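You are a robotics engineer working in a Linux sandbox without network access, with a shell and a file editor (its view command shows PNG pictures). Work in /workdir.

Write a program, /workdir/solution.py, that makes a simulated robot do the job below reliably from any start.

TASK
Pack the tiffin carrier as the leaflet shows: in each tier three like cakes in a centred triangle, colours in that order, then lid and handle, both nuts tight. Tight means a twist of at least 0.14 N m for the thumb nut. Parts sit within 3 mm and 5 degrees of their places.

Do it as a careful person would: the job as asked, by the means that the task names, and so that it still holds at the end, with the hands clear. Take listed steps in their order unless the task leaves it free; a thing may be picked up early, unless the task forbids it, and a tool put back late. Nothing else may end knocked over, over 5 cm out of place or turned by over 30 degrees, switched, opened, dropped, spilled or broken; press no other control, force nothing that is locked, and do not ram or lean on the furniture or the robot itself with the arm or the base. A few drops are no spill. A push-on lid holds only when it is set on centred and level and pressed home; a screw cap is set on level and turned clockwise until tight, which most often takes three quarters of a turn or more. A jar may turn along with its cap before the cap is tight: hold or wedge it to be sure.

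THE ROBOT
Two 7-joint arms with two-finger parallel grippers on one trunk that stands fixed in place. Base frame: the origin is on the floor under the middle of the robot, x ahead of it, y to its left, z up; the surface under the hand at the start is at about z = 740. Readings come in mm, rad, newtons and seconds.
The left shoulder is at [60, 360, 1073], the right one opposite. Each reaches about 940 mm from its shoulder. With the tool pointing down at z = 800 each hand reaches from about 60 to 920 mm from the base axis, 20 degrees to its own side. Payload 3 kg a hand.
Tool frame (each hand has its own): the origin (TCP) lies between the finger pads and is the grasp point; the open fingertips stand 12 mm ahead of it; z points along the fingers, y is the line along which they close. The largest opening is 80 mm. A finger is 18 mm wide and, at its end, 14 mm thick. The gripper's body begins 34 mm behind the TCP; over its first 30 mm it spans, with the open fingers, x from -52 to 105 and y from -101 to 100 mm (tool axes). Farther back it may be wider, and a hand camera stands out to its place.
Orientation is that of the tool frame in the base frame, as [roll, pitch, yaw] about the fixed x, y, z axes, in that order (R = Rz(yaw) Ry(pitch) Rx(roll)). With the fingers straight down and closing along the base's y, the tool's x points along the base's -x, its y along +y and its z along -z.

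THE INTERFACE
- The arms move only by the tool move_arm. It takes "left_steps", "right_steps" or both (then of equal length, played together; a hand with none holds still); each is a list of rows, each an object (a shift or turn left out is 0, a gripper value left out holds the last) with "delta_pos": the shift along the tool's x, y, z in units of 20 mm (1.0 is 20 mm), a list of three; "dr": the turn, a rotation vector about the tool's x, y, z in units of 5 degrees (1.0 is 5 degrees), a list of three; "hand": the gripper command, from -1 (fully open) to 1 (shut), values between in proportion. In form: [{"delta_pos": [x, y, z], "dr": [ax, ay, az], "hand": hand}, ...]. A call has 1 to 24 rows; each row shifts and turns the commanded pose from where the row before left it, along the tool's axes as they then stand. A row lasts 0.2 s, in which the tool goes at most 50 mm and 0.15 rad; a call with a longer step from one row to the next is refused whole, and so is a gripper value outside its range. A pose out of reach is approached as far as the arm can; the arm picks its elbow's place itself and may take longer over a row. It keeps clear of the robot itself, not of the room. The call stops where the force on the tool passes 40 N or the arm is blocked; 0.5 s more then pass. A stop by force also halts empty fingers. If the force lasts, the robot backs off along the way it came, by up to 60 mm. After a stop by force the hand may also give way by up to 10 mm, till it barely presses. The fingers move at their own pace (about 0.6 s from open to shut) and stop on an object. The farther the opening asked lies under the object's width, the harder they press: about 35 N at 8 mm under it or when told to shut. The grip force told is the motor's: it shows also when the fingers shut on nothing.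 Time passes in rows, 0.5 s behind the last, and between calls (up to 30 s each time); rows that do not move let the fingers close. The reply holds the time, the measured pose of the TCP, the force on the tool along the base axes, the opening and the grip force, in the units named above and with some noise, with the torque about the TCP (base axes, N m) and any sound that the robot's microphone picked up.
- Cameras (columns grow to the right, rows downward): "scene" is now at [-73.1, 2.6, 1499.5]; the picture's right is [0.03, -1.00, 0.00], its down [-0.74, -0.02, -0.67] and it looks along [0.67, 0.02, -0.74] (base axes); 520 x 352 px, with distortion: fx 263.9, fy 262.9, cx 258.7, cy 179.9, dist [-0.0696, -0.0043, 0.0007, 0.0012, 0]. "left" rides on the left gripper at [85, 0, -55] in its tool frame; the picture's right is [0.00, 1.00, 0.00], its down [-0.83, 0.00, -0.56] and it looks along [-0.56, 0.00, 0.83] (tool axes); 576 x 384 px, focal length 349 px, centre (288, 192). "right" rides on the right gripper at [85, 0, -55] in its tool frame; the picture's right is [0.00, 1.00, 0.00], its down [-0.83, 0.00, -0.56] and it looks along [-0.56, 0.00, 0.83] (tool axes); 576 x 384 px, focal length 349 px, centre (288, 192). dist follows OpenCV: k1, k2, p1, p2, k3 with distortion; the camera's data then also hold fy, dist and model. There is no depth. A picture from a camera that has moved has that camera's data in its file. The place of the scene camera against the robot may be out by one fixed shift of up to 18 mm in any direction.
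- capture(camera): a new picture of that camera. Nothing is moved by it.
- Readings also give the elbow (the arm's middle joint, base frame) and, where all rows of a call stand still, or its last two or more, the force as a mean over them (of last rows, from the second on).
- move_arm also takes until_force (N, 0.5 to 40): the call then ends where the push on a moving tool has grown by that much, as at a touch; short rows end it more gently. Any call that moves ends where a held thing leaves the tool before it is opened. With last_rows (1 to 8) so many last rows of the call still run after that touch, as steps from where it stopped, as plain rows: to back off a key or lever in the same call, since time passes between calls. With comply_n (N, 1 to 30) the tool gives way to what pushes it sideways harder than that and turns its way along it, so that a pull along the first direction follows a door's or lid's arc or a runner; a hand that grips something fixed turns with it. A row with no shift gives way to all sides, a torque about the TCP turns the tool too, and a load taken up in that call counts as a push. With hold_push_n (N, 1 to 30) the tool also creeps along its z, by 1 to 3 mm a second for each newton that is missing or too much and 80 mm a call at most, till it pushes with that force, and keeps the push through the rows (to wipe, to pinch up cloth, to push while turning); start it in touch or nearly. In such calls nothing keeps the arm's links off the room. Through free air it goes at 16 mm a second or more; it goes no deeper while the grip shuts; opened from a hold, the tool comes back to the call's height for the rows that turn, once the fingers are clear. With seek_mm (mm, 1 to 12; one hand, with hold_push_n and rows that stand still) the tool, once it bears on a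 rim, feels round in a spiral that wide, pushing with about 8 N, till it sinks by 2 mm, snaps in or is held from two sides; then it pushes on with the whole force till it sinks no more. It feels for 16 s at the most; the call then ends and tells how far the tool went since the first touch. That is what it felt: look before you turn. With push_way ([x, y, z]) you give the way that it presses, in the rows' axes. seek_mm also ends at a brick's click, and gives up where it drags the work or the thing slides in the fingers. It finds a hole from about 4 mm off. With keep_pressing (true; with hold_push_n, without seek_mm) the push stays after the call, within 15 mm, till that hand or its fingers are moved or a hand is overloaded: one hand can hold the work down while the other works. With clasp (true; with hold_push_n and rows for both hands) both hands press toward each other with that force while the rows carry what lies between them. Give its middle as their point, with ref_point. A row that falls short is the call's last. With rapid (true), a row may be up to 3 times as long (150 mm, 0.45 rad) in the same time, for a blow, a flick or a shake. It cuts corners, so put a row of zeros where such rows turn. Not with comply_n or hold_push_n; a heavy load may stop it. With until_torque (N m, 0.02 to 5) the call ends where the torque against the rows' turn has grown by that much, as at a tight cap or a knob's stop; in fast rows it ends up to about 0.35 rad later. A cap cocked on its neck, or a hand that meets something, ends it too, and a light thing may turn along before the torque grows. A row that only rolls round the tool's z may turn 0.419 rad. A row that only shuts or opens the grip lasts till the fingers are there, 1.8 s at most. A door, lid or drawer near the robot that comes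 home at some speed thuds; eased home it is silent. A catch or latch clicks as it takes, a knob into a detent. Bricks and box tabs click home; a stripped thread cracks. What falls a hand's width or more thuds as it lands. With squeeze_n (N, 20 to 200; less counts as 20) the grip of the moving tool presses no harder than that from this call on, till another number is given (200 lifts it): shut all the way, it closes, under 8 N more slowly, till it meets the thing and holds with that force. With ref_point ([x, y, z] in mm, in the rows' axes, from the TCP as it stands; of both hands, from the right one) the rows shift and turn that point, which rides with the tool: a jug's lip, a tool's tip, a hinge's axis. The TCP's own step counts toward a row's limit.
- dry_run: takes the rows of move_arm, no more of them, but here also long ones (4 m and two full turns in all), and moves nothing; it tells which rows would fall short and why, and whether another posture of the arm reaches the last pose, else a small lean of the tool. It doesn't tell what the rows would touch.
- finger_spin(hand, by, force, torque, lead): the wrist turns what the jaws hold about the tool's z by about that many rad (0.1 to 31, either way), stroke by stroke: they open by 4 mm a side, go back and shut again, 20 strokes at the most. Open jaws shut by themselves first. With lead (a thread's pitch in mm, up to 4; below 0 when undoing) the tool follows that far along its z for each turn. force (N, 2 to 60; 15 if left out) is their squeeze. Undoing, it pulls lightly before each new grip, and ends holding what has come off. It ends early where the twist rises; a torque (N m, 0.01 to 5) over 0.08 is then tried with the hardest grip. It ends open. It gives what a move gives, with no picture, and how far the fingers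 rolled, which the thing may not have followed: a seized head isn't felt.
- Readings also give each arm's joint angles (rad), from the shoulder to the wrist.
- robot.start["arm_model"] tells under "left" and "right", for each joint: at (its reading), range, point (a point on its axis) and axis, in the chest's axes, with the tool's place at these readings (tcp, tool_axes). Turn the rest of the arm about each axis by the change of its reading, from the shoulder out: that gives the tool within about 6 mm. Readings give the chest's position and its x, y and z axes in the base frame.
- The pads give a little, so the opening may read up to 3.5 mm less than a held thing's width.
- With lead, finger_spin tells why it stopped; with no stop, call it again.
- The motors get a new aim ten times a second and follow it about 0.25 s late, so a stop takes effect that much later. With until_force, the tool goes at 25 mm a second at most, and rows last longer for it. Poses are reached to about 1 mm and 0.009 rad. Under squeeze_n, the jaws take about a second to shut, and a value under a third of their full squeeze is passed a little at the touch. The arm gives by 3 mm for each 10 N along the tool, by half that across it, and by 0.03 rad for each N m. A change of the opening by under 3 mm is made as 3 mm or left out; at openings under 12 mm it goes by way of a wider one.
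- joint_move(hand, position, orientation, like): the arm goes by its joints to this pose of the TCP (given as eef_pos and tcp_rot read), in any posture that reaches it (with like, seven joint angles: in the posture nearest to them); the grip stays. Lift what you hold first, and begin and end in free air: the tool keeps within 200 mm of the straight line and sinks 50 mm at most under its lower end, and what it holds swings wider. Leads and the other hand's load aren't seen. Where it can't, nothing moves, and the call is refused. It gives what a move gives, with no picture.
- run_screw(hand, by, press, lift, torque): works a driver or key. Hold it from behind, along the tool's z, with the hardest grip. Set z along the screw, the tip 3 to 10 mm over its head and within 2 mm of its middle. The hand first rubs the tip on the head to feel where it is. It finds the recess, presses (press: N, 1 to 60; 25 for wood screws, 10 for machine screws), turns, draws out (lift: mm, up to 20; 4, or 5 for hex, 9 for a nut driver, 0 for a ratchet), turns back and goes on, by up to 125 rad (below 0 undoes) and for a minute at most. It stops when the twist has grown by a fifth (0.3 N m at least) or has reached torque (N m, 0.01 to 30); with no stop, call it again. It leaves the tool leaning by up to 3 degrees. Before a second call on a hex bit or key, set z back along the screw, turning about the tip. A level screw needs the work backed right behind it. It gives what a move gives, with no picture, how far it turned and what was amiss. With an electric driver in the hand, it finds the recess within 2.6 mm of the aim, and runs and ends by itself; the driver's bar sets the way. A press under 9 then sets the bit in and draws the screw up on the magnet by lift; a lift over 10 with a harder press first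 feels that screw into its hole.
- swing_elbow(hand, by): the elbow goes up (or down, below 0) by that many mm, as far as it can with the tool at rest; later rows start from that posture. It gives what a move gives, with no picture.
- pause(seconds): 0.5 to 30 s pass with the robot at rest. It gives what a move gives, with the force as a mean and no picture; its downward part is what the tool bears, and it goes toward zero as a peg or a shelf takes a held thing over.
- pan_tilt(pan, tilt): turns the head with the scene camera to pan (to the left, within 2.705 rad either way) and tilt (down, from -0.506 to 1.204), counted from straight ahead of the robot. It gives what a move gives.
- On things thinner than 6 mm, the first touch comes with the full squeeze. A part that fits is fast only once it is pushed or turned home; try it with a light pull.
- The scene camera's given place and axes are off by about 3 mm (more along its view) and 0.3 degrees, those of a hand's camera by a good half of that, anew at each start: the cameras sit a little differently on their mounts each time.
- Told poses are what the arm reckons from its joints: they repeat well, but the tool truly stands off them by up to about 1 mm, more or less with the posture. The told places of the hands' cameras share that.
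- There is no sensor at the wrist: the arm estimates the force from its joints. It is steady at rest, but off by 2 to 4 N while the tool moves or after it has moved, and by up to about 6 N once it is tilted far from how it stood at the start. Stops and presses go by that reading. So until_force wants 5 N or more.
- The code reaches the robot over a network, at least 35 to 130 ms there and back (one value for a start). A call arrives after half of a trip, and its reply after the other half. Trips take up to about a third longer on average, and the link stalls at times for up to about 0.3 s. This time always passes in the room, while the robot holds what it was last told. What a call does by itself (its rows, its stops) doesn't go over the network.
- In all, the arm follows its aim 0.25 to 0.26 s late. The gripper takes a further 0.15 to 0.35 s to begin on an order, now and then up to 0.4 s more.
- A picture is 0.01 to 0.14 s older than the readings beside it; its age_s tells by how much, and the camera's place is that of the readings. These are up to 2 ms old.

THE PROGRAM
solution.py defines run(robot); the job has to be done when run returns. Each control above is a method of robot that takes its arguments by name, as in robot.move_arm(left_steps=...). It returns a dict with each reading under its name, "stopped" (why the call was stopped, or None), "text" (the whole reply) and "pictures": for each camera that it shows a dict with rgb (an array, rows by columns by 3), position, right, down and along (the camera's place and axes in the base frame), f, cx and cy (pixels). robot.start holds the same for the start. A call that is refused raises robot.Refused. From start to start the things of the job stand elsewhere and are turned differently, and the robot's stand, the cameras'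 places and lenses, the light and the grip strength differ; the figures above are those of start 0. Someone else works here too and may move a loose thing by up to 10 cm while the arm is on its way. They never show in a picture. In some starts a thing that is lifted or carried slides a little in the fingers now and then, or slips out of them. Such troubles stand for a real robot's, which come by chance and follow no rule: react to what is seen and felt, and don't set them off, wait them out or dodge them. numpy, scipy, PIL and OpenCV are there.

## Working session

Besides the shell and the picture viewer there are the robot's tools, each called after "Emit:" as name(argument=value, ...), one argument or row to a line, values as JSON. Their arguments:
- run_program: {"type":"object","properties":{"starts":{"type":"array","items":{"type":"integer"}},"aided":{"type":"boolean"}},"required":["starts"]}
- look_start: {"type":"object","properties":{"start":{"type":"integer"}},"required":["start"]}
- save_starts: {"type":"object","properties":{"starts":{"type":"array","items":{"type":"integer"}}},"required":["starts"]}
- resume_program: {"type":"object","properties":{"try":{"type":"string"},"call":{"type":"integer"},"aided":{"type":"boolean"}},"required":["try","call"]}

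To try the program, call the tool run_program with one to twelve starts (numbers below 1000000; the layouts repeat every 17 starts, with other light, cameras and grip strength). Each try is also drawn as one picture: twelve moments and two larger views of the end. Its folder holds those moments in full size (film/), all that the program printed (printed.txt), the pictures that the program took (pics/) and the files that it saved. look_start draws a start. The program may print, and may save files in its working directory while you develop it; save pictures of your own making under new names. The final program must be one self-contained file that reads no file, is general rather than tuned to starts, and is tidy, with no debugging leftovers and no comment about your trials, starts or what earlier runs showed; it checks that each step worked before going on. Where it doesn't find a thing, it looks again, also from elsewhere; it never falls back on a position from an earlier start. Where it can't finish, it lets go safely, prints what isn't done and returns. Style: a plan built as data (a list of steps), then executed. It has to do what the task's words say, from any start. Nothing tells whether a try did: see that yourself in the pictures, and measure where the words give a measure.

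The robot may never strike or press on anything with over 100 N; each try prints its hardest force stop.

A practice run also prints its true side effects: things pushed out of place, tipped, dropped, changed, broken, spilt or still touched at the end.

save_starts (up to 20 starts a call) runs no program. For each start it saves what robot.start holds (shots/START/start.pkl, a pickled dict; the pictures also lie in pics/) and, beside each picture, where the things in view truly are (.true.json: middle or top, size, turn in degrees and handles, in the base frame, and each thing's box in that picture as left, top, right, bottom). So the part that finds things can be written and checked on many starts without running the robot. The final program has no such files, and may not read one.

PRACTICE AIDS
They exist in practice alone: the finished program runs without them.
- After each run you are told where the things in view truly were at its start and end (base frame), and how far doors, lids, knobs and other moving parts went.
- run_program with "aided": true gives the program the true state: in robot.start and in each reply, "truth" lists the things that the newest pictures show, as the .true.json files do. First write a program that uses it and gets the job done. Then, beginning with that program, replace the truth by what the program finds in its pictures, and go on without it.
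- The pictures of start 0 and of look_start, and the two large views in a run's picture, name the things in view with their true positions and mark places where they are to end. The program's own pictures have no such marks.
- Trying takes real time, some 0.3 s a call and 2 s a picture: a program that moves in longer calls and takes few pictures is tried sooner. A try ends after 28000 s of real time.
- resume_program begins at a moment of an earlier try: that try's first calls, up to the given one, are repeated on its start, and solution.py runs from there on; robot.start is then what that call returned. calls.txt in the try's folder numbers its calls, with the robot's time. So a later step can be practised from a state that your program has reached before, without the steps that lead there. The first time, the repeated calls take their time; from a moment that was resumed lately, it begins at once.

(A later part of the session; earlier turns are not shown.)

```bash
cd /workdir && cat dev/p3_fit.py dev/p4_arm.py
```

```text
# ---------------------------------------------------------------- measuring in pictures

TABLE_COLOUR = vec(122, 88, 65)


def colour_balance(picture):
    """Gains that give the brown table, which fills much of the picture, its usual colour."""
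    pixels = cv2.blur(picture['rgb'], (4, 4))[::4, ::4].reshape(-1, 3) + 1.0
    chroma = np.log(pixels[:, ::2] / pixels[:, 1:2])
    brown = (np.abs(chroma - (0.30, -0.30)) < (0.18, 0.25)).all(1)
    if brown.sum() < 300:
        return vec(1, 1, 1)
    brown &= norm(chroma - np.median(chroma[brown], 0)) < 0.15
    return TABLE_COLOUR / np.median(pixels[brown], 0)


class View:
    """A hand camera's picture; `mount` corrects the camera's told place on the hand."""

    def __init__(self, picture, tool, gap, mount, balance):
        self.tool, self.gap = tool, gap
        self.focus, self.centre = picture['f'], vec(picture['cx'], picture['cy']) - 0.5
        told = np.eye(4)
        told[:3] = np.c_[picture['right'], picture['down'], picture['along'], picture['position']]
        self.camera = tool @ nudged(inverse(tool) @ told, mount)
        self.rgb = cv2.GaussianBlur((picture['rgb'] * balance).astype(np.float32), (0, 0), 0.7)
        self.open = self.beside_fingers()

    def beside_fingers(self):
        mask = np.ones(self.rgb.shape[:2], np.uint8)
        for centre, half, _ in finger_shape(self.gap):
            corners = centre + (half + 1.2) * np.array(list(itertools.product((-1, 1), repeat=3)))
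            pixels = self.project(carried(self.tool, corners))
            cv2.fillConvexPoly(mask, cv2.convexHull(pixels.round().astype(np.int32)), 0)
        mask[:3] = mask[-3:] = mask[:, :3] = mask[:, -3:] = 0
        return mask

    @property
    def eye(self):
        return self.camera[:3, 3]

    def steepness(self):
        """A weight for each pixel: high where it looks straight down, zero behind the fingers."""
        rows, columns = np.indices(self.open.shape)
        rays = np.dstack([columns - self.centre[0], rows - self.centre[1], np.full(rows.shape, self.focus)])
        return np.float32(self.open * np.maximum(-unit(rays) @ self.camera[2, :3], 0) ** 6)

    def chroma(self):
        rgb = self.rgb + 4
        return np.dstack([np.log(rgb[..., ::2] / rgb[..., 1:2]), rgb[..., 1]])

    def colour_mask(self, colour):
        return cv2.inRange(self.chroma, *COLOURS[colour]) > 0

    def project(self, points):
        local = (points - self.eye) @ self.camera[:3, :3]
        return local[..., :2] / np.maximum(local[..., 2:], 1.0) * self.focus + self.centre

    def sample(self, image, pixels):
        flat = pixels.reshape(-1, 2).astype(np.float32)
        grid = np.resize(flat, (len(flat) // 512 + 1, 512, 2))
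        values = cv2.remap(image, grid, None, cv2.INTER_LINEAR)
        return values.reshape(-1, *image.shape[2:])[:len(flat)].reshape(*pixels.shape[:-1], *image.shape[2:])

    def shows(self, points, screens=()):
        """Which points lie in the picture, behind neither the fingers nor the screening things."""
        pixels = self.project(points)
        shown = ((pixels > 3) & (pixels < vec(*self.open.shape[::-1]) - 4)).all(1)
        shapes = [(thing.kind.shape, thing.pose, 0.5 + 3 * thing.kind.roughness) for thing in screens]
        for shape, where, shrink in [(finger_shape(self.gap), self.tool, -0.8), *shapes]:
            local = inverse(where)
            shown[shown] = ~hidden_by(shape, carried(local, points[shown]), carried(local, self.eye), shrink)
        return shown

    def edges_of(self, thing, screens=()):
        """The thing's edge points that this view can show, in its own frame, with tangents and tints."""
        edges = thing.kind.edges(carried(inverse(thing.pose), self.eye))
        points, tangents = (np.vstack([edge[k] for edge in edges]) for k in (0, 1))
        tints = np.vstack([np.tile(edge.tint, (len(edge.points), 1)) for edge in edges])
        shown = self.shows(carried(thing.pose, points), screens)
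        return points[shown], tangents[shown], tints[shown]

    def normals(self, points, tangents):
        along = unit(self.project(points + 0.1 * tangents) - self.project(points))
        return np.stack([-along[..., 1], along[..., 0]], -1)

    def contrast(self, pixels, normals, tints, blur=0.0):
        """How much the colour steps across edges at these pixels."""
        image = cv2.GaussianBlur(self.rgb, (0, 0), blur) if blur > 0.75 else self.rgb
        across = max(0.75, 1.5 * blur) * normals
        step = self.sample(image, pixels - across) - self.sample(image, pixels + across)
        return np.where(tints.any(-1), (step * tints).sum(-1), norm(step))

    def find_edges(self, points, tangents, tints, reach, blur=0.0):
        """For each model point the best edge within `reach` pixels: place, normal and trust."""
        pixels, normals = self.project(points), self.normals(points, tangents)
        offsets = np.arange(-reach - 0.5, reach + 0.6, 0.5)
        probes = pixels + offsets[:, None, None] * normals
        aside = normals[:, ::-1] * (1, -1)
        strength = self.contrast(np.array([probes - aside, probes, probes + aside]), normals, tints, blur).mean(0)
        before, middle, after = strength[:-2], strength[1:-1], strength[2:]
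        merit = ((middle >= before) & (middle > after) & (middle > 5)) * np.sqrt(np.abs(middle))
        merit *= np.exp(-0.7 * (offsets[1:-1, None] / reach) ** 2)
        best = merit.argmax(0), np.arange(len(points))
        before, middle, after = before[best], middle[best], after[best]
        offset = offsets[1:-1][best[0]] + 0.25 * (after - before) / np.maximum(2 * middle - before - after, 1e-6)
        trust = (merit[best] > 0) * np.clip(middle / 25, 0, 1)
        return pixels + np.clip(offset, -reach, reach)[:, None] * normals, normals, trust


def span(limit, step):
    count = math.ceil(limit / step)
    return np.arange(-count, count + 1) * step


def edge_scores(thing, twists, views, screens, blur=0.0):
    """How well the thing's edges stand out in the views when it is moved by each of the twists."""
    turns = (Rotation.from_rotvec(twists[:, 3:]).as_matrix() @ thing.pose[:3, :3]).transpose(0, 2, 1)
    scores = np.zeros(len(twists))
    for view in views:
        points, tangents, tints = view.edges_of(thing, {thing, *screens})
        if len(points):
            world = points @ turns + (thing.place + twists[:, :3])[:, None]
            pixels = view.project(world)
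            contrast = view.contrast(pixels, view.normals(world, tangents @ turns), tints, blur)
            scores += (np.clip(contrast, -10, 30) * view.sample(view.open, pixels)).sum(1)
    return scores


def search(thing, views, screens=(), side=0.0, yaw=0.0, pivot=None):
    """Moves a standing thing, within these limits, to where its edges stand out best."""
    step = max(side / 10, 1.5 * min(norm(thing.place - view.eye) / view.focus for view in views))
    ranges = span(side, step), span(side, step), span(math.radians(yaw), step / thing.kind.radius)
    twists = np.array([(x, y, 0, 0, 0, turn) for x, y, turn in itertools.product(*ranges)])
    if pivot is not None:
        twists[:, :3] += Rotation.from_rotvec(twists[:, 3:]).apply(thing.place - pivot) + pivot - thing.place
    thing.pose = nudged(thing.pose, twists[edge_scores(thing, twists, views, screens).argmax()])


def search_in_hand(thing, view, play):
    """Moves a held thing to where its edges stand out best, by random trials from coarse to fine.

    `play` is how far it may have slid along the tool's three axes and turned about them.
    """
    chance, axes, lever = np.random.default_rng(0), view.tool[:3, :3], thing.place - place_of(view.tool)
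    freedom = np.r_[play[:3], np.radians(play[3:])]
    slides = chance.uniform(-1, 1, (1500, 6)) * freedom
    for blur in (6, 4, 2.5, 1.5):
        turns = slides[:, 3:] @ axes.T
        twists = np.c_[slides[:, :3] @ axes.T + Rotation.from_rotvec(turns).apply(lever) - lever, turns]
        best = np.argsort(-edge_scores(thing, twists, [view], (), blur))[:20]
        slides = np.vstack([slides[best], np.repeat(slides[best], 30, 0) + chance.normal(0, blur / 40, (600, 6)) * freedom])
    thing.pose = nudged(thing.pose, twists[best[0]])


def fit(freedom, views, screens=(), reaches=(4, 3, 2, 1.5, 1.5), view_spread=0.1, mount_spread=1e-3, drifts=()):
    """Fits things' edges to the views by robust least squares.

    `freedom` gives for each thing how far it may be off: sideways, in height, in tilt and in yaw.
    Each view may shift on its own by about view_spread, and all together on the hand by about
    mount_spread; the twist of that common shift is returned. `drifts` are first guesses of the views' shifts.
    """
    things = list(freedom)
    camera_spread = np.r_[1, 1, 1, np.radians([0.12] * 3)]
    spread = np.concatenate([np.r_[side, side, height, np.radians([tilt, tilt, yaw if thing.kind.period else 1e-3])]
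                             for thing, (side, height, tilt, yaw) in freedom.items()]
                            + [camera_spread * view_spread] * len(views) + [camera_spread * mount_spread])
    total, cameras = np.zeros(len(spread)), [view.camera for view in views]
    for view, own, drift in zip(views, total.reshape(-1, 6)[len(things):], drifts):
        view.camera, own[:3] = shifted(view.camera, drift), drift
    for round_number, reach in enumerate(reaches):
        if round_number in (0, 2):
            models = [(t, v, *view.edges_of(thing, {*things, *screens}))
                      for t, thing in enumerate(things) for v, view in enumerate(views)]
        matches = []
        for t, v, points, tangents, tints in models:
            if len(points):
                thing, view = things[t], views[v]
                world = carried(thing.pose, points)
                slack = (thing.kind.roughness + 0.1) * view.focus / np.median(norm(world - view.eye))
                found = view.find_edges(world, tangents @ thing.pose[:3, :3].T, tints, reach + 2 * slack, slack)
                matches.append((t, v, points, slack, *found))
        for _ in range(3):
            matrix, pull = np.diag(spread ** -2.0), -total / spread ** 2
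            hits, counts = np.zeros((2, len(things)))
            for t, v, points, slack, targets, normals, trust in matches:
                view, world = views[v], carried(things[t].pose, points)
                pixels = view.project(world)
                miss = ((targets - pixels) * normals).sum(1)
                slope = np.c_[normals * view.focus, -((pixels - view.centre) * normals).sum(1)]
                slope = slope / ((world - view.eye) @ view.camera[:3, 2])[:, None] @ view.camera[:3, :3].T
                lever = np.cross(world - view.eye, slope)
                rows = np.zeros((len(world), len(spread) // 6, 6))
                rows[:, t] = np.c_[slope, np.cross(world - things[t].place, slope)]
                rows[:, len(things) + v] = -np.c_[slope, lever]
                rows[:, -1] = -np.c_[slope @ view.tool[:3, :3], lever @ view.tool[:3, :3]]
                rows = rows.reshape(len(world), -1)
                weight = trust / (1 + (miss / (0.3 * reach + 2 * slack)) ** 2) ** 2 / (1 + slack ** 2)
                matrix += rows.T @ (rows * weight[:, None])
                pull += rows.T @ (weight * miss)
                hits[t] += ((np.abs(miss) < 1 + 1.5 * slack) & (trust > 0.3)).sum()
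                counts[t] += len(miss)
            step = np.linalg.solve(matrix, pull)
            total += step
            twists = step.reshape(-1, 6)
            for thing, twist, hit, count in zip(things, twists, hits, counts):
                thing.pose, thing.support, thing.seen = nudged(thing.pose, twist), hit / max(count, 1), int(hit)
            for view, twist in zip(views, twists[len(things):]):
                view.camera = nudged(view.camera, twist + (twists[-1].reshape(2, 3) @ view.tool[:3, :3].T).ravel())
    for view, camera in zip(views, cameras):
        view.fitted = view.camera  # DEV
        view.camera = camera
    return total[-6:]


class Chart:
    """Views laid over one another on a level grid, to find things by their colours."""

    CELL = 2.0

    def __init__(self, views, low, high):
        self.views, self.low = views, vec(*low[:2])
        self.size = tuple(int(cells) for cells in (vec(*high[:2]) - self.low) / self.CELL)
        self.layers = {}

    def layer(self, colour, height):
        """For each cell at that height, the share of the views that show the colour there."""
        if (colour, height) not in self.layers:
            sums = np.zeros((*self.size[::-1], 2), np.float32)
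            for view in self.views:
                plane = np.c_[self.CELL * np.eye(3)[:, :2], vec(*self.low, height) - view.eye]
                lens = np.array([[view.focus, 0, view.centre[0]], [0, view.focus, view.centre[1]], [0, 0, 1]])
                image = np.dstack([view.colour_mask(colour) * view.steepness, view.steepness])
                sums += cv2.warpPerspective(image, lens @ view.camera[:3, :3].T @ plane, self.size,
                                            flags=cv2.INTER_LINEAR | cv2.WARP_INVERSE_MAP)
            self.layers[colour, height] = sums[..., 0] / (sums[..., 1] + 1e-4)
        return self.layers[colour, height]

    def likeness(self, kind, yaw, level):
        steps = span(self.CELL * int(kind.radius / self.CELL + 12), self.CELL)
        score = 1.0
        for colour, solid, wanted in kind.patches:
            grid = np.stack([*np.meshgrid(steps, steps), np.full((len(steps),) * 2, solid.centre[2])], -1)
            kernel = np.float32(distance_to([solid], carried(pose(yaw=-yaw), grid)) <= 0)
            share = cv2.filter2D(self.layer(colour, level + solid.centre[2]), -1, kernel / kernel.sum(),
                                 borderType=cv2.BORDER_CONSTANT)
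            score = score * (share if wanted else 1 - share)
        return score

    def find(self, kind, level=TABLE):
        """Yields likely things of a kind, the likeliest first."""
        scores = np.array([self.likeness(kind, yaw, level) for yaw in kind.yaws])
        best = scores.max(0)
        while best.max() > 0.35:
            row, column = np.unravel_index(best.argmax(), best.shape)
            thing = Thing(kind, pose((*(self.low + self.CELL * vec(column, row)), level),
                                     kind.yaws[scores[:, row, column].argmax()]))
            thing.likeness = best.max()  # DEV
            yield thing
            cv2.circle(best, (int(column), int(row)), int(1.4 * kind.radius / self.CELL), 0, -1)


# ---------------------------------------------------------------- the arms

CAMERA_PLACE, CAMERA_AXIS = vec(85, 0, -55), unit(vec(-85, 0, 125))
UPPER_ARM, FOREARM, FULL_STRETCH, ELBOW_KINK = 326.6, 392.8, 713.0, math.radians(12)
LOAD_ALARM = 'held thing left'


class Trouble(Exception):
    """Something went otherwise than planned."""


def viewing_pose(target, distance, heading, lean):
    """The tool pose from which the hand's camera looks straight at the target."""
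    tool = tool_pose((0, 0, 0), heading, lean)
    return shifted(tool, target - carried(tool, CAMERA_PLACE + distance * CAMERA_AXIS))


class Arm:
    """One arm with its gripper and camera; both arms share the latest readings."""

    def __init__(self, robot, side, readings):
        self.robot, self.side, self.readings = robot, side, readings
        self.sign = 1 if side == 'left' else -1
        self.shoulder = vec(*readings['chest position']) + (60, 360 * self.sign, 0)
        self.mount, self.load, self.hold = np.zeros(6), None, None
        self.balance = colour_balance(readings['pictures'][side])

    def reading(self, name):
        return np.array(self.readings[f'{self.side}_{name}'], float)

    @property
    def pose(self):
        return pose(self.reading('eef_pos'), *np.degrees(self.reading('tcp_rot'))[::-1])

    @property
    def place(self):
        return self.reading('eef_pos')

    @property
    def gap(self):
        return float(self.reading('finger_gap'))

    @property
    def holding(self):
        """Whether the readings show something between the fingers."""
        return self.gap > 1.2 and self.reading('grip_force') > 0.6

    def bearing_to(self, place):
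        return bearing(place - self.shoulder)

    def wrist_turn(self, tool):
        """How far the wrist is turned from the middle of its range."""
        return wrap(heading_of(tool) - self.bearing_to(place_of(tool)) + 45 * self.sign)

    def wrist(self, tool, forearm=None):
        """The wrist's centre for a forearm that points this way; by default as near the shoulder as it can be."""
        flange = carried(tool, (0, 0, -207))
        outward = flange - self.shoulder if forearm is None else forearm
        return flange - 88 * unit(outward - (outward @ tool[:3, 2]) * tool[:3, 2])

    def forearms(self, tool):
        """The ways that the forearm may point, as the arm swings its elbow to either side of upright."""
        wrist = self.wrist(tool)
        stretch, outward = norm(wrist - self.shoulder), unit(wrist - self.shoulder)
        dip = math.acos(min(1.0, (stretch ** 2 + FOREARM ** 2 - UPPER_ARM ** 2) / (2 * stretch * FOREARM))) + ELBOW_KINK
        upward = unit(UP - outward[2] * outward)
        sideways = np.cross(outward, upward)
        return [math.cos(dip) * outward - math.sin(dip) * unit(upward + swing * sideways) for swing in (-0.8, 0, 0.8)]

    def forearm_clearance(self, tool, cloud):
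        """The least distance from the points to the forearm, whose joint stands out on the inner side."""
        least, tall = np.inf, cloud[cloud[:, 2] > self.wrist(tool)[2] - 110 - tilt_of(tool)]
        for along in self.forearms(tool) if len(tall) else ():
            inward = self.sign * unit(np.cross(tool[:3, 2], along))
            local = (tall - self.wrist(tool, along)) @ np.c_[along, inward, np.cross(along, inward)]
            least = min(least, norm(local - np.clip(local, (-FOREARM, 0, 0), (0, 100, 0))).min())
        return least - 59 - 0.08 * tilt_of(tool)

    def ease(self, tool):
        """The margin by which the pose is within reach, in mm or degrees; below zero it is not."""
        stretch = norm(self.wrist(tool) - self.shoulder)
        return min(FULL_STRETCH - stretch, stretch - 230 - 4 * tilt_of(tool), 152 - abs(self.wrist_turn(tool)))

    def within_reach(self, tool, margin=4.0):
        """The pose, drawn back toward the shoulder if the arm would be stretched there."""
        excess = norm(self.wrist(tool) - self.shoulder) + margin - FULL_STRETCH
        return shifted(tool, -1.2 * max(0, excess) * toward(self.bearing_to(place_of(tool))))

    def path(self, start, end, stride):
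        """Poses from start to end in a straight line, the wrist turning the way that its range allows."""
        turn = self.wrist_turn(end) - self.wrist_turn(start)
        turn += self.bearing_to(place_of(end)) - self.bearing_to(place_of(start))
        swing = vec(*(place_of(end) - place_of(start)), 0, 0, math.radians(turn))
        tip = twist_between(nudged(start, swing), end)
        angle = math.degrees(norm(swing[3:]) + norm(tip[3:]))
        count = math.ceil(max(norm(swing[:3]) / stride, angle / min(7.5, 1.0 + stride / 4), 1e-3))
        return [nudged(nudged(start, share * swing), share * tip) for share in np.arange(1, count + 1) / count]

    def rows(self, target, stride):
        """The rows that lead to the target, and a row of rest."""
        poses = [self.pose, *self.path(self.pose, target, stride)]
        steps = [twist_between(np.eye(4), inverse(here) @ there) for here, there in zip(poses, poses[1:])]
        return [{'delta_pos': (s[:3] / 20).tolist(), 'dr': (np.degrees(s[3:]) / 5).tolist()} for s in steps] + [{}]

    def call(self, control, **arguments):
        try:
            reply = getattr(self.robot, control)(**arguments)
        except self.robot.Refused as refusal:
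            raise Trouble(f'{control} was refused: {refusal}') from refusal
        self.readings.update(reply)
        if self.load:
            self.load.pose = self.pose @ self.hold
        return reply

    def play(self, rows, **options):
        """Plays the rows; returns why they were cut short, or None."""
        size = math.ceil(len(rows) / math.ceil(len(rows) / 24))
        for first in range(0, len(rows), size):
            reply = self.call('move_arm', **{f'{self.side}_steps': rows[first:first + size]}, **options)
            reason = reply['stopped'] or next((key for key in reply if 'out of reach' in key or 'leant on' in key), None)
            if reason:
                return reason
        return None

    def move(self, target, stride=40.0):
        for _ in range(4):
            reason = self.play(self.rows(target, stride))
            if not (reason and LOAD_ALARM in reason and self.holding):
                break
        if reason or norm(self.place - place_of(target)) > 6:
            raise Trouble(f'the {self.side} arm stopped short: {reason}')

    def settle(self, target, within=0.5):
        """Trims the pose until it is as near the target as the motors' steps allow."""
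        for _ in range(5):
            error = twist_between(self.pose, target)
            if norm(error[:2]) < within and abs(error[2]) < 1 and math.degrees(norm(error[3:])) < 0.75 * within:
                return
            self.move(target, stride=8)

    def press(self, target, force, stride=3.0):
        """Goes slowly toward the target; returns whether a touch ended the move."""
        return bool(self.play(self.rows(target, stride), until_force=force))

    def set_gap(self, gap):
        reason = self.play([{'hand': float(np.clip(1 - gap / 40, -1, 1))}, {}])
        if reason and LOAD_ALARM not in reason:
            raise Trouble(f'the {self.side} fingers stopped: {reason}')
        if reason:
            self.await_fingers(gap)

    def await_fingers(self, gap):
        """Waits until the fingers rest, at that opening or on something."""
        for _ in range(10):
            before = self.gap
            self.call('pause', seconds=0.6)
            if abs(self.gap - before) < 0.4 and -1.5 < self.gap - gap < (np.inf if self.holding else 1.5):
                return

    def pinch(self, gap):
        """Closes on something soft in small steps, hardly harder than it takes to hold it."""
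        for tighter in (0, 0.5):
            if tighter:
                self.set_gap(gap + 7)
            self.set_gap(gap + 2.4)
            self.set_gap(gap - tighter)
            self.await_fingers(gap - tighter)
            if self.reading('grip_force') > 0.9:
                return

    def take_up(self, thing):
        """Notes how the thing now sits in the hand."""
        self.load, self.hold = thing, inverse(self.pose) @ thing.pose

    def look(self):
        picture = self.robot.capture(camera=self.side)['pictures'][self.side]
        return View(picture, self.pose, self.gap, self.mount, self.balance)
```

```bash
cd /workdir && cat dev/p5_room.py dev/p8_plan.py dev/rec.py dev/full.py dev/build.sh
```

```text
# ---------------------------------------------------------------- knowing the room

# How far a thing may be off in a fit: sideways, in height, in tilt and in yaw.
STANDING = (5, 0.5, 0.1, 5)
SURVEY = {'left': (450, 170), 'right': (-360, -80)}


def refine(thing, views, screens):
    """Fits a thing that is known to within a few mm; returns whether the views bear it out."""
    views = [view for view in views if view.shows(thing.skin[::20]).mean() > 0.3]
    views = sorted(views, key=lambda view: norm(view.eye - thing.place))[:3]
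    if not views:
        return False
    search(thing, views[:1], screens, side=6)
    turned_any_way = thing.kind.period and len(thing.kind.yaws) == 1
    trials = [Thing(thing.kind, thing.pose @ pose(yaw=turn)) for turn in ((0, 60, 120) if turned_any_way else (0,))]
    for trial in trials:
        if thing.kind.period:
            search(trial, views, screens, yaw=32 if turned_any_way else 4)
            search(trial, views[:1], screens, side=2, yaw=4)
        fit({trial: STANDING}, views, screens, view_spread=1.0 if len(views) > 1 else 0.1)
    best = max(trials, key=lambda trial: trial.support)
    thing.pose, thing.support, thing.seen = best.pose, best.support, best.seen
    return thing.confirmed


class Room:
    """The things on the table as last seen, and the moves and looks that keep clear of them."""

    def __init__(self, robot):
        readings = dict(robot.start)
        self.arms = [Arm(robot, side, readings) for side in ('left', 'right')]
        self.things, self.packed, self.table_top = [], [], None

    def one(self, kind):
        for thing in self.things:
            if thing.kind is kind:
                return thing
        raise Trouble(f'the {kind.name} has not been found')

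    def loose(self, kind):
        return [thing for thing in self.things if thing.kind is kind and thing not in self.packed]

    def packed_of(self, kind):
        return [thing for thing in self.packed if thing.kind is kind]

    def others(self, *ignored):
        return [thing for thing in self.things if thing not in ignored]

    def cloud(self, *ignored):
        return np.vstack([thing.skin for thing in self.others(*ignored)] + [np.empty((0, 3))])

    def inside_table(self, place):
        """How far the place lies from the table's edge."""
        return cv2.pointPolygonTest(self.table_top, (float(place[0]), float(place[1])), True)

    def off_tray(self, place):
        """How far the place lies outside the tray's edge."""
        trays = [thing for thing in self.things if thing.kind is TRAY]
        column = [box(*((-half, half) for half in TRAY.shape[0].half[:2]), (-1000, 1000))]
        return min((distance_to(column, carried(inverse(tray.pose), place)) for tray in trays), default=np.inf)

    def on_tray_edge(self, thing):
        """Whether a cake may stand askew, partly on the tray and partly on the table."""
        return thing.kind in CAKES and -4 < self.off_tray(thing.place) < 22 and thing.place[2] < TABLE + 12

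    def ground(self, thing):
        """Sets the height of a cake or a loose part to that of what it stands on."""
        if thing in self.packed and thing.kind not in CAKES:
            return
        level = TABLE + TRAY_TOP * np.clip((22 - self.off_tray(thing.place)) / 26, 0, 1) * (thing.kind in (*CAKES, NUT))
        for tier in self.packed:
            if tier.kind in TIERS and thing.kind in CAKES and level_distance(tier.place, thing.place) < 60:
                level = tier.place[2] + TIER_FLOOR
        thing.pose[2, 3] = level

    @staticmethod
    def clearance(arm, tool, gap, cloud, enough=25.0):
        """The least distance from the hand and forearm to the points, counted up to `enough`."""
        near = carried(inverse(tool), cloud[norm(cloud - place_of(tool)) < 280])
        beside = np.abs(near[:, :2]) - enough
        by_fingers = (beside < (11, gap / 2 + 27)).all(1) & (near[:, 2] < 12 + enough)
        by_body = (beside < 110).all(1) & (near[:, 2] < enough - 34)
        least = distance_to(hand_shape(gap), near[by_fingers | by_body]).min(initial=enough)
        least = min(least, carried(tool, HAND_CORNERS)[:, 2].min() - TABLE - 2)
        return min(least, arm.forearm_clearance(tool, cloud))

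    def travel(self, arm, target):
        """Up, across and down to the target, no higher than it takes to clear everything."""
        cloud = self.cloud(arm.load)

        def free(tool):
            if arm.load:
                near = carried(inverse(tool @ arm.hold), cloud)
                near = near[norm(near) < arm.load.kind.radius + 60]
                if distance_to(arm.load.kind.shape, near).min(initial=np.inf) < 12:
                    return False
            return self.clearance(arm, tool, arm.gap, cloud) > 15

        lowest = min(arm.place[2], target[2, 3])
        if level_distance(arm.place, place_of(target)) > 40:
            hanging = arm.place[2] - arm.load.skin[:, 2].min() if arm.load else 12
            lowest = max(lowest, TABLE + TIER_RIM + 10 + hanging)
        for height in np.arange(lowest, max(lowest, 1080) + 1, 15):
            start, end = (arm.within_reach(raised(tool, max(0, height - tool[2, 3]))) for tool in (arm.pose, target))
            if all(free(tool) for tool in [end, start, *arm.path(start, end, 25)]):
                break
        corners = [start, end, target]
        way = arm.path(start, end, 25)
        if min(arm.ease(tool) for tool in way) < min(3, arm.ease(start), arm.ease(end)):
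            corners[1:1] = [arm.within_reach(tool, 25) for tool in way[len(way) // 4::len(way) // 4 + 1]]
        for corner in corners:
            if norm(twist_between(arm.pose, corner) * (1, 1, 1, 100, 100, 100)) > 2.5:
                arm.move(corner, stride=25 if arm.load else 40)

    def park(self, arm):
        rest = tool_pose((450, 520 * arm.sign, 1110))
        if norm(arm.place - place_of(rest)) > 20:
            self.travel(arm, rest)

    def make_way_for(self, arm):
        self.park(next(other for other in self.arms if other is not arm))

    def nearest_arm(self, place):
        return min(self.arms, key=lambda arm: norm(place - arm.shoulder))

    def look_at(self, arm, target, distance, aside=0.0, lean=-10.0):
        """A view of the target from about that distance and direction, counted from the arm's own side."""
        cloud = self.cloud(arm.load)
        changes = itertools.product((0, 40, 80, 140), span(90, 15), span(40, 8))
        for farther, turn, tip in sorted(changes, key=lambda c: 0.4 * c[0] + 0.5 * abs(c[1]) + abs(c[2])):
            tool = viewing_pose(target, distance + farther, arm.bearing_to(target) + aside + turn, lean + tip)
            if abs(lean + tip) < 36 and arm.ease(tool) > 18 and tool[2, 3] > TABLE + 70:
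                if self.clearance(arm, tool, 80, cloud) > 20:
                    self.make_way_for(arm)
                    self.travel(arm, tool)
                    if arm.gap < 70 and not arm.load:
                        arm.set_gap(80)
                    return arm.look()
        raise Trouble(f'the {arm.side} hand has no place to look from')

    def recognise(self, kind, chart, known, level=TABLE):
        """Yields the things of a kind that the chart shows apart from the known ones."""
        for thing in itertools.islice(chart.find(kind, level), STOCK[kind] + 3):
            if not kind.edges:
                yield thing
                continue
            behind_leaflet = thing.place[0] > max((other.place[0] + 60 for other in known if other.kind is LEAFLET), default=np.inf)
            taken = any(other.distance(thing.place + 8 * UP) < 4 for other in known if other.kind is not TRAY)
            if not behind_leaflet and not taken and self.inside_table(thing.place) > -20:
                if level == TABLE:
                    self.ground(thing)
                if refine(thing, chart.views, known):
                    yield thing

    def survey(self, shift=(0, 0, 0)):
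        """Looks over the whole table and notes all the things that are not packed yet."""
        views = []
        for arm in self.arms:
            self.make_way_for(arm)
            arm.set_gap(80)
            outer, inner = SURVEY[arm.side]
            for x, y, lean in ((470, outer, -18), (700, outer, -8), (680, inner, -8), (470, inner, -18)):
                self.travel(arm, tool_pose(vec(x, y, 1105) + shift, 0, lean))
                views.append(arm.look())
        self.read_survey(views)

    def read_survey(self, views):
        chart = Chart(views, (260, -800), (1200, 840))
        bare = cv2.erode(np.uint8(chart.layer('table', TABLE) > 0.5), np.ones((5, 5)))
        contour = max(cv2.findContours(bare, cv2.RETR_EXTERNAL, cv2.CHAIN_APPROX_SIMPLE)[0], key=cv2.contourArea)
        self.table_top = np.float32(chart.low + chart.CELL * cv2.convexHull(contour))
        self.things = list(self.packed)
        for kind, count in STOCK.items():
            wanted = count - len(self.packed_of(kind))
            for thing in itertools.islice(self.recognise(kind, chart, self.things), wanted):
                self.things.append(thing)

    def missing(self):
        return [kind.name for kind, count in STOCK.items() if sum(thing.kind is kind for thing in self.things) < count]

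    def locate(self, arm, thing):
        """Finds a loose thing anew, near where it was last seen; returns the view that shows it."""
        close = 190 + 1.2 * thing.kind.radius
        level = thing.place[2] if thing in self.packed else TABLE
        for distance, aside, lean in ((close, 30, -26), (380, 0, -10), (380, -70, -10)):
            view = self.look_at(arm, thing.place + 10 * UP, distance, aside * arm.sign, lean)
            chart = Chart([view], thing.place - 230, thing.place + 230)
            found = list(self.recognise(thing.kind, chart, self.others(thing), level))
            if found:
                thing.pose = min(found, key=lambda other: norm(other.place - thing.place)).pose
                return view
        raise Trouble(f'the {thing.kind.name} is not where it was')


# ---------------------------------------------------------------- the plan

Step = namedtuple('Step', 'name action arguments', defaults=[()])
TRIANGLE = [26 * toward(angle) + TIER_FLOOR * UP for angle in (90, 210, 330)]
TRIES = 5

PLAN = [
    Step('find the parts', Packer.find_parts),
    Step('stand the frame within reach', Packer.ready_frame),
    Step('green tier onto the rods', Packer.fill, (GREEN_TIER, FRAME, [DISH_FLOOR * UP])),
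    Step('three red cakes', Packer.fill, (ANG_KU, GREEN_TIER, TRIANGLE)),
    Step('pink tier onto the rods', Packer.fill, (PINK_TIER, FRAME, [(DISH_FLOOR + TIER_PITCH) * UP])),
    Step('three green cakes', Packer.fill, (PANDAN, PINK_TIER, TRIANGLE)),
    Step('cream tier onto the rods', Packer.fill, (CREAM_TIER, FRAME, [(DISH_FLOOR + 2 * TIER_PITCH) * UP])),
    Step('three yellow cakes', Packer.fill, (APAM, CREAM_TIER, TRIANGLE)),
    Step('lid', Packer.fill, (LID, CREAM_TIER, [TIER_PITCH * UP])),
    Step('handle', Packer.fill, (HANDLE, FRAME, [HANDLE_SEAT * UP])),
    Step('first thumb nut', Packer.fasten, (HOLES[0],)),
    Step('second thumb nut', Packer.fasten, (HOLES[1],)),
]
LAST_STEP = Step('hands clear', Packer.withdraw)


def carry_out(packer, step):
    """Does a step, taking stock afresh after each setback; returns whether it got done."""
    TAG[0] = step.name  # DEV
    for setbacks in range(TRIES):
        try:
            if setbacks:
                packer.recover()
            step.action(packer, *step.arguments)
            return True
        except Trouble as trouble:
            print(f'{step.name}: {trouble}')
            note('TROUBLE', packer.arms[0].readings['time'], trouble)  # DEV
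    return False


def run(robot):
    packer = Packer(robot)
    ROOM.append(packer)  # DEV
    undone = list(itertools.dropwhile(functools.partial(carry_out, packer), PLAN))
    if not carry_out(packer, LAST_STEP):
        undone.append(LAST_STEP)
    print('Not done: ' + ', '.join(step.name for step in undone) if undone else 'The carrier is packed.')


# ---- dev recording
import pickle
np.set_printoptions(suppress=True, precision=2, linewidth=170)
SHOTS = []
TAG = ['']
ROOM = []
def _look(self):
    r = self.robot.capture(camera=self.side)
    r['state'] = {k: v for k, v in self.readings.items() if k.startswith(('left_', 'right_', 'time'))}
    r['mount'], r['balance'] = self.mount.copy(), self.balance
    r['things'] = [(t.kind.name, t.pose.copy(), t in ROOM[0].packed, t is self.load) for t in ROOM[0].things] if ROOM else []
    SHOTS.append((TAG[0], self.side, r))
    return View(r['pictures'][self.side], self.pose, self.gap, self.mount, self.balance)
Arm.look = _look
def save(): pickle.dump(SHOTS, open('shots.pkl', 'wb'))
def say(arm, tag=''):
    p = arm.pose
    print(arm.side[0], tag, place_of(p), 'h %.2f tilt %.2f' % (heading_of(p), tilt_of(p)), 'F', arm.reading('contact_force'), 'M', arm.reading('moment'), 'gap', arm.gap, 'grip', arm.reading('grip_force'), 't', arm.readings['time'], str(arm.readings['stopped'] or '')[:150])
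def truth(robot, name=''):
    return [t for t in robot.capture(camera='scene')['truth'] if name in t['name']]
def show_truth(robot, name=''):
    for t in truth(robot, name): print('   ', {k: v for k, v in t.items() if k not in ('box', 'size')})
NOTES = []
def note(*a): NOTES.append(' '.join(map(str, a)))
def _fmt(x, arm):
    if isinstance(x, Thing):
        h = inverse(arm.pose) @ x.pose
        return '%s %s yaw %.1f %s tilt %.1f sup %.2f/%d' % (x.kind.name, x.place, yaw_of(x.pose), 'in hand %s' % place_of(h) if norm(place_of(h)) < 120 else '', tilt_of(x.pose), x.support, x.seen)
    return '%.2f' % x if isinstance(x, float) else str(x)
def LOG(tag, arm, *items):
    note('[%d]' % (len(SHOTS) - 1), '%.0fs' % arm.readings['time'], arm.side[0], tag, 'gap %.1f grip %.1f Fz %.1f' % (arm.gap, arm.reading('grip_force'), arm.reading('contact_force')[2]), '\n        '.join(_fmt(x, arm) for x in items))
CALLS = []
_call = Arm.call
def _logged(self, control, **a):
    r = _call(self, control, **a)
    rows = a.get(self.side + '_steps', [])
    CALLS.append('[%d] %.1f %s %s n%d %s %s -> %s h %.1f t %.1f F %s M %s gap %.1f grip %.1f %s' % (len(SHOTS) - 1, r['time'], self.side[0], control, len(rows), [round(40 - 40 * x['hand'], 1) for x in rows if 'hand' in x] or '', {k: v for k, v in a.items() if 'steps' not in k} or '', self.place, heading_of(self.pose), tilt_of(self.pose), self.reading('contact_force'), self.reading('moment'), self.gap, self.reading('grip_force'), (r['stopped'] or '')[:110] + ''.join(' <%s: %s>' % (k, str(v)[:150]) for k, v in r.items() if not k.startswith(('left_', 'right_', 'time', 'chest', 'head', 'stopped', 'text', 'pictures', 'truth')))))
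    return r
Arm.call = _logged
def save():
    pickle.dump(SHOTS, open('shots.pkl', 'wb')); open('notes.txt', 'w').write('\n'.join(NOTES) + '\n'); open('log.txt', 'w').write('\n'.join(CALLS) + '\n')
_run = run
def run(robot):
    try: _run(robot)
    finally: save()
#!/bin/sh
cd /workdir; cat dev/p[0-9]_*.py dev/rec.py dev/$1 > solution.py; python3 -m py_compile solution.py
```

```bash
cd /workdir && cat dev/p6_hands.py
```

```text
# ---------------------------------------------------------------- taking and setting down

# A grip's openings: to come down with, to ask for, the least and most to expect, and to let go with.
# Its grasps are tool poses in the thing's own frame: fine ones to pack it, rough ones only to fetch it.
# Its play is how far the thing may slide and turn in the fingers, along and about the tool's axes.
Grip = namedtuple('Grip', 'opened shut held released fine rough play')
Stance = namedtuple('Stance', 'cost tool')
Transfer = namedtuple('Transfer', 'cost arm tool gap goal')
Clearing = namedtuple('Clearing', 'cost move blockers')
FAR_LEANS = (14, 24, -14, -24, -35, -46)
EASY_REACH, ROD_REACH, NUT_GRIP = 740.0, 770.0, 15.5
FULL_CARRIER = skin_of([drum(65, (0, 145)), *(drum(6, (0, ROD_TOP), (x, 0)) for x in HOLES)], 10)


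def from_above(height, leans, heading=0.0):
    return [tool_pose((height + min(2.5, 0.1 * abs(lean))) * UP - 0.1 * lean * toward(heading), heading, lean) for lean in leans]


def by_the_wall(radius, height, angles, leans):
    return [tool_pose(radius * toward(side * angle) + (height + 0.1 * abs(lean)) * UP, side * (angle + 90), lean)
            for angle in angles for side in (-1, 1) for lean in leans]


def cake_grip(height):
    return Grip(52, 32.8, (30, 37), 41, from_above(height, (0, 7, -7)), from_above(height - 1.5, FAR_LEANS), (0, 0, 9, 0, 0, 0))


GRIPS = {
    FRAME: Grip(24, 0, (1.2, 7), 24, by_the_wall(63, 21, (45, 70, 90, 110, 135), [0]), [], None),
    **dict.fromkeys(TIERS, Grip(26, 0, (1.2, 7), 16, by_the_wall(62.5, 37, [63], [0]),
                                by_the_wall(62.5, 37, (45, 81, 99, 135), (0, 14, -14)), (6, 1, 8, 0, 12, 5))),
    LID: Grip(56, 0, (29, 38), 52, from_above(28.5, [0]), from_above(28.5, FAR_LEANS), (6, 0.5, 8, 0, 12, 0)),
    HANDLE: Grip(80, 0, (69, 77), 80, from_above(27, (0, 14, -14), 90), from_above(27, FAR_LEANS, 90), (6, 0.5, 14, 0, 15, 0)),
    NUT: Grip(44, 0, (21, 29), 33, from_above(NUT_GRIP, [0]), from_above(NUT_GRIP, FAR_LEANS), (6, 0.5, 6, 0, 12, 0)),
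    ANG_KU: cake_grip(19), PANDAN: cake_grip(22), APAM: cake_grip(22),
}


def cheapest(choices):
    return min(choices, key=lambda choice: choice.cost, default=None)


class Hands(Room):
    """Chooses arms and grasps, takes things and stands them on the table."""

    def __init__(self, robot):
        super().__init__(robot)
        self.chance, self.restlessness = np.random.default_rng(1), 0.0

    @staticmethod
    def reachable(arm, kind, where, grasp):
        """Yields the tool poses for a grasp, over the turns that leave a thing at `where` looking the same."""
        for turn in range(0, 360, kind.period or 10):
            tool = where @ pose(yaw=turn) @ grasp
            ease = min(arm.ease(tool), arm.ease(raised(tool, 60)))
            if ease > 5:
                across = max(0, -arm.sign * tool[1, 3])
                yield Stance(abs(arm.wrist_turn(tool)) / 30 + max(0, 30 - ease) / 2 + tilt_of(tool) / 4 + across / 50, tool)

    def approaches(self, thing):
        """All the arms and tool poses that could grip the thing if nothing stood around it."""
        grasps = GRIPS[thing.kind].fine + GRIPS[thing.kind].rough
        return [(arm, stance.tool) for grasp in grasps for arm in self.arms
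                for stance in self.reachable(arm, thing.kind, thing.pose, grasp)]

    def movable(self):
        return [thing for thing in self.others(*self.packed) if thing.kind in GRIPS and thing.kind is not FRAME]

    def within_grasp(self, thing):
        """A test of whether a hand could get at the thing past given points, loose things apart."""
        gap, fixed = GRIPS[thing.kind].opened, self.cloud(self.one(FRAME), *self.movable())
        approaches = [(arm, tool) for arm, tool in self.approaches(thing) if self.clearance(arm, tool, gap, fixed) > 3]

        def test(points):
            for approach in approaches:
                if self.clearance(*approach, gap, points) > 6:
                    approaches.sort(key=lambda other: other is not approach)
                    return True
            return False
        return test

    def stance(self, arm, kind, where, grasp, gap, cloud):
        """The best tool pose for a grasp that keeps clear of the points, or None."""
        choices = [Stance(cost + self.chance.uniform(0, self.restlessness), tool)
                   for cost, tool in self.reachable(arm, kind, where, grasp)]
        cloud = np.vstack([cloud, carried(where, kind.skin[kind.skin[:, 2] > TIER_RIM + 10])])
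        cloud = cloud[(level_distance(cloud, place_of(where)) < 300) | (cloud[:, 2] > TABLE + 30)]
        clear = []
        for cost, tool in sorted(choices, key=lambda choice: choice.cost):
            if not clear or cost < cheapest(clear).cost:
                room = self.clearance(arm, tool, gap, cloud, enough=12)
                if room > 1.0:
                    clear.append(Stance(cost + 2 * (12 - room), tool))
        return cheapest(clear)

    def picks(self, thing, where, grasps):
        """Yields the ways to grip a thing that stands at `where`, with the fingers less wide if need be."""
        grip, cloud = GRIPS[thing.kind], self.cloud(thing)
        for arm, grasp in itertools.product(self.arms, grasps):
            for penalty, gap in ((0, grip.opened), (30, grip.released)):
                pick = self.stance(arm, thing.kind, where, grasp, gap, cloud)
                if pick:
                    yield Transfer(pick.cost + penalty, arm, pick.tool, gap, None)
                    break

    def transfer(self, thing, where, goals, grasps, avoid=()):
        """The best way from `where` to the first of the goals that the thing can be taken to, or None."""
        picks = sorted(self.picks(thing, where, grasps), key=lambda pick: pick.cost)
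        picks = [pick for arm in self.arms for pick in [pick for pick in picks if pick.arm is arm][:8]]
        cloud = np.vstack([self.cloud(thing), *avoid])
        for goal in goals if picks else ():
            ways = []
            for pick in picks:
                grasp = inverse(where) @ pick.tool
                put = self.stance(pick.arm, thing.kind, goal, grasp, GRIPS[thing.kind].released, cloud)
                if put:
                    ways.append(pick._replace(cost=pick.cost + put.cost, goal=put.tool @ inverse(grasp)))
            if ways:
                return cheapest(ways)
        return None

    def free_spots(self, thing, arms, avoid=()):
        """Yields poses on the bare table within reach of these arms, roomy and near ones first."""
        grid = np.array([(x, y, TABLE) for x in range(360, 860, 20) for y in range(-600, 601, 20)])
        reach = np.max([level_distance(grid, arm.shoulder) for arm in arms], 0)
        taken = cKDTree(np.vstack([self.cloud(thing), *avoid])[:, :2])
        inside = np.array([self.inside_table(spot) for spot in grid]) - thing.kind.radius
        strain = np.maximum(0, 220 - level_distance(grid, self.one(FRAME).place)) + np.maximum(0, reach - EASY_REACH + 40)
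        foot, spots = np.unique((thing.kind.skin * (1, 1, 0) / 12).round() * 12, axis=0), []
        for turn in (0, 45, 90, 135) if thing.kind.period else (0,):
            yaw = yaw_of(thing.pose) + turn
            covered = grid[:, None] + carried(pose(yaw=yaw), foot)
            room = np.minimum(taken.query(covered[..., :2], distance_upper_bound=70)[0].min(1), inside)
            cost = level_distance(grid, thing.place) + 3 * strain - 6 * np.minimum(room, 70)
            spots += [(cost[k], grid[k], yaw) for k in np.flatnonzero((room > 16) & (reach < EASY_REACH + 60))]
        tried = []
        for _, place, yaw in sorted(spots, key=lambda spot: spot[0]):
            if all(norm(place - other) > 35 or yaw != turned for other, turned in tried):
                tried.append((place, yaw))
                yield pose(place, yaw)

    def hover(self, way, thing, earlier_view):
        """Measures the thing once more from just above it; returns whether it is still there."""
        arm, screens = way.arm, self.others(thing)
        self.travel(arm, raised(way.tool, 50))
        arm.set_gap(way.gap)
        view, found = arm.look(), Thing(thing.kind, thing.pose)
        search(found, [view], screens, side=5)
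        fit({found: STANDING}, [view], screens)
        LOG('under', arm, thing, found)  # DEV
        if not found.confirmed:
            return False
        if norm(found.place - thing.place) < 3:
            fit({found: STANDING}, [view, earlier_view], screens, view_spread=0.3)
        thing.pose = found.pose
        self.ground(thing)
        return True

    def take(self, thing, plan):
        """Finds the thing and grips it by the way that plan() gives; returns that way, or None if there is none."""
        way = plan()
        for looked_before in range(5):
            arm, known = way.arm if way else self.nearest_arm(thing.place), thing.place
            view = self.locate(arm, thing)
            if looked_before and norm(thing.place - known) < 6:
                way = way._replace(tool=shifted(way.tool, thing.place - known))
            else:
                way = plan()
            if not way:
                return None
            grasp = inverse(thing.pose) @ way.tool
            if way.arm is arm and self.hover(way, thing, view):
                self.close_on(arm, thing, thing.pose @ grasp)
                LOG('taken', arm, thing, way.cost)  # DEV
                return way
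        raise Trouble(f'the {thing.kind.name} is not under the hand')

    def close_on(self, arm, thing, tool):
        arm.settle(raised(tool, 28), within=1.0)
        if arm.press(tool, 8):
            raise Trouble(f'the fingers met something above the {thing.kind.name}')
        arm.settle(tool, within=0.8)
        (arm.pinch if thing.kind in CAKES else arm.set_gap)(GRIPS[thing.kind].shut)
        arm.take_up(thing)
        if thing.kind in CAKES:
            arm.hold[1, 3] = 0
        self.check_grip(arm)

    @staticmethod
    def check_grip(arm):
        least, most = GRIPS[arm.load.kind].held
        if not (arm.holding and least < arm.gap < most):
            raise Trouble(f'the {arm.load.kind.name} is not in the hand')

    def lift(self, arm):
        arm.move(raised(arm.pose, 25), stride=10)
        self.check_grip(arm)

    def lower(self, arm, goal):
        """Lowers the load until it rests at the goal; cakes are too soft to be set down by touch."""
        tool = goal @ inverse(arm.hold)
        if arm.load.kind in CAKES:
            arm.settle(raised(tool, 6))
            arm.settle(tool)
            return
        if not arm.press(raised(tool, 8), 10, stride=5):
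            arm.settle(raised(tool, 8))
            arm.press(raised(tool, -8), 6, stride=1.5)

    @staticmethod
    def let_go(arm):
        released, arm.load = GRIPS[arm.load.kind].released, None
        arm.set_gap(released)
        arm.move(raised(arm.pose, 45), stride=12)

    def clear_way(self, thing):
        """If other loose things keep the hands from the thing, sets the fewest of them aside."""
        gap, near = GRIPS[thing.kind].opened, [other for other in self.movable() if other is not thing]
        fixed, best = self.cloud(thing, *near), Clearing(np.inf, None, [])
        for arm, tool in self.approaches(thing):
            room = functools.partial(self.clearance, arm, tool, gap)
            if best.cost and room(fixed) > 3:
                blockers = [other for other in near if room(other.skin) < 3]
                best = cheapest([best, Clearing(sum(other.kind.radius for other in blockers), room, blockers)])
        for other in best.blockers:
            self.set_aside(other, suits=lambda spot: best.move(carried(spot, other.kind.skin)) > 10)

    def set_aside(self, thing, avoid=(), suits=np.any):
        """Stands the thing on a free spot of the table that suits the purpose."""
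        grasps = GRIPS[thing.kind].fine + GRIPS[thing.kind].rough

        def plan():
            pickers = {pick.arm for pick in self.picks(thing, thing.pose, grasps)}
            teams = [[arm] for arm in self.arms if arm in pickers] + [self.arms]
            spots = (itertools.islice(filter(suits, self.free_spots(thing, arms, avoid)), 40) for arms in teams)
            return self.transfer(thing, thing.pose, itertools.chain.from_iterable(spots), grasps, avoid)

        way = self.take(thing, plan)
        if not way:
            raise Trouble(f'there is no way to fetch the {thing.kind.name}')
        self.lift(way.arm)
        self.stand(way.arm, way.goal)

    def stand(self, arm, goal):
        self.travel(arm, raised(goal @ inverse(arm.hold), 25))
        self.check_grip(arm)
        self.lower(arm, goal)
        self.let_go(arm)

    def free_hand(self, arm):
        """Stands whatever the hand still carries on the table, and takes the hand out of the way."""
        load = arm.load
        if load and arm.holding and load.place[2] > TABLE + TRAY_TOP + 2:
            arm.move(raised(arm.pose, 15), stride=5)
            spots = (self.stance(arm, load.kind, spot, inverse(arm.hold), GRIPS[load.kind].released, self.cloud(load))
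                     for spot in self.free_spots(load, [arm]))
            spot = next(filter(None, spots), None)
            if spot:
                self.stand(arm, spot.tool @ arm.hold)
        arm.load = None
        if arm.holding:
            arm.set_gap(arm.gap + 9)
        self.park(arm)

    def withdraw(self):
        for arm in sorted(self.arms, key=lambda arm: arm.place[2]):
            self.free_hand(arm)

    def calibrate(self, arm):
        """Finds how the camera truly sits on the hand, by viewing the frame from several sides."""
        frame = self.one(FRAME)
        views = [self.look_at(arm, frame.place + 60 * UP, 270, aside * arm.sign, lean)
                 for aside, lean in ((80, -12), (0, 15), (0, -25), (-90, -12), (-175, -12))]
        sightings = [Thing(FRAME, frame.pose) for _ in views]
        for sighting, view in zip(sightings, views):
            search(sighting, [view], self.others(frame), side=10, yaw=2)
            fit({sighting: STANDING}, [view], self.others(frame))
        correction = fit({frame: STANDING}, views, self.others(frame), view_spread=0.3, mount_spread=2,
                         drifts=[frame.place - sighting.place for sighting in sightings])
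        if frame.support < 0.75:
            raise Trouble('the views of the frame do not agree')
        arm.mount = arm.mount + correction

    def frame_strain(self, shift):
        """What it costs to work with the frame shifted so: the way there, and stretching for it."""
        centre, *rods = carried(self.one(FRAME).pose, [(x, 0, 0) for x in (0, *HOLES)]) + shift
        near, far = sorted(level_distance(centre, arm.shoulder) for arm in self.arms)
        rod = max(min(level_distance(rod, arm.shoulder) for arm in self.arms) for rod in rods)
        way = norm(shift) + 40 * shift.any()
        return way + 4 * max(0, far - EASY_REACH) + 15 * max(0, rod - ROD_REACH, near - EASY_REACH)

    def frame_track(self, shift):
        """Points on the table that the frame would pass over."""
        outline = carried(self.one(FRAME).pose, np.vstack([circle(65, 0, 40), *(circle(14, 0, 8, (x, 0)) for x in HOLES)]))
        return np.vstack([outline + share * shift for share in np.linspace(0, 1, int(norm(shift) / 10) + 1)])

    def plan_drag(self, tests, drawback):
        """The best shift of the frame and the things in its way; drawback(shift, those things) adds to the cost."""
        frame, best = self.one(FRAME), Clearing(np.inf, vec(0, 0, 0), [])
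        feet = {thing: cKDTree(thing.skin[:, :2]) for thing in self.others(frame)}
        apart = {thing: foot.query(self.frame_track(best.move)[:, :2])[0].min() for thing, foot in feet.items()}
        yielding = {thing for thing, test in tests.items() if test(frame.skin)}
        shifts = [vec(x, y, 0) for x in range(-225, 46, 15) for y in range(-240, 241, 15)]
        for shift in sorted(shifts, key=self.frame_strain):
            if self.frame_strain(shift) >= best.cost:
                break
            track = self.frame_track(shift)[:, :2]
            blockers = [thing for thing, foot in feet.items() if foot.query(track, distance_upper_bound=40)[0].min()
                        < min(apart[thing] - 1, 35 if thing in yielding else 14)]
            cost = self.frame_strain(shift) + 80 * len(blockers)
            if cost < best.cost and set(blockers) <= yielding and self.inside_table(frame.place + shift) > 100:
                best = cheapest([best, Clearing(cost + drawback(shift, blockers), shift, blockers)])
        return best

    def frame_space(self, shift):
        """Points that are to be kept free: the frame's track, and room to work at its end."""
        return [self.frame_track(shift), self.one(FRAME).place + shift + circle(150, 0, 60)]

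    def drag_frame(self, drag):
        frame = self.one(FRAME)
        if not drag.move.any():
            return
        goal = shifted(frame.pose, drag.move)
        for thing in drag.blockers:
            self.set_aside(thing, self.frame_space(drag.move))
        way = self.take(frame, lambda: self.transfer(frame, frame.pose, [goal], GRIPS[FRAME].fine))
        if not way or level_distance(frame.place + drag.move, place_of(goal)) > 10:
            raise Trouble('the frame cannot be slid as planned')
        gripped = way.arm.pose
        for shift in (3 * UP, 3 * UP + drag.move, drag.move):
            way.arm.move(shifted(gripped, shift), stride=8)
        self.let_go(way.arm)
        self.locate(way.arm, frame)

    def make_room(self):
        """Slides the frame to where the hands can work on it, fetching first what the carrier would hem in."""
        frame = self.one(FRAME)

        def hemmed_in(shift, moved):
            carrier = carried(frame.pose, FULL_CARRIER) + shift
            return [thing for thing, test in tests.items() if thing not in moved and not test(carrier) and test(carrier[:0])]

        for rounds_left in range(6, -1, -1):
            tests = {thing: self.within_grasp(thing) for thing in self.movable()}
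            drag = self.plan_drag(tests, lambda *way: 250 * len(hemmed_in(*way)))
            thing = next(iter(hemmed_in(drag.move, drag.blockers)), None)
            if not thing or not rounds_left:
                break
            space = self.frame_space(drag.move)
            self.drag_frame(self.plan_drag(tests, lambda shift, _: 0 if tests[thing](frame.skin + shift) else np.inf))
            self.clear_way(thing)
            self.set_aside(thing, space)
        self.drag_frame(drag)
```

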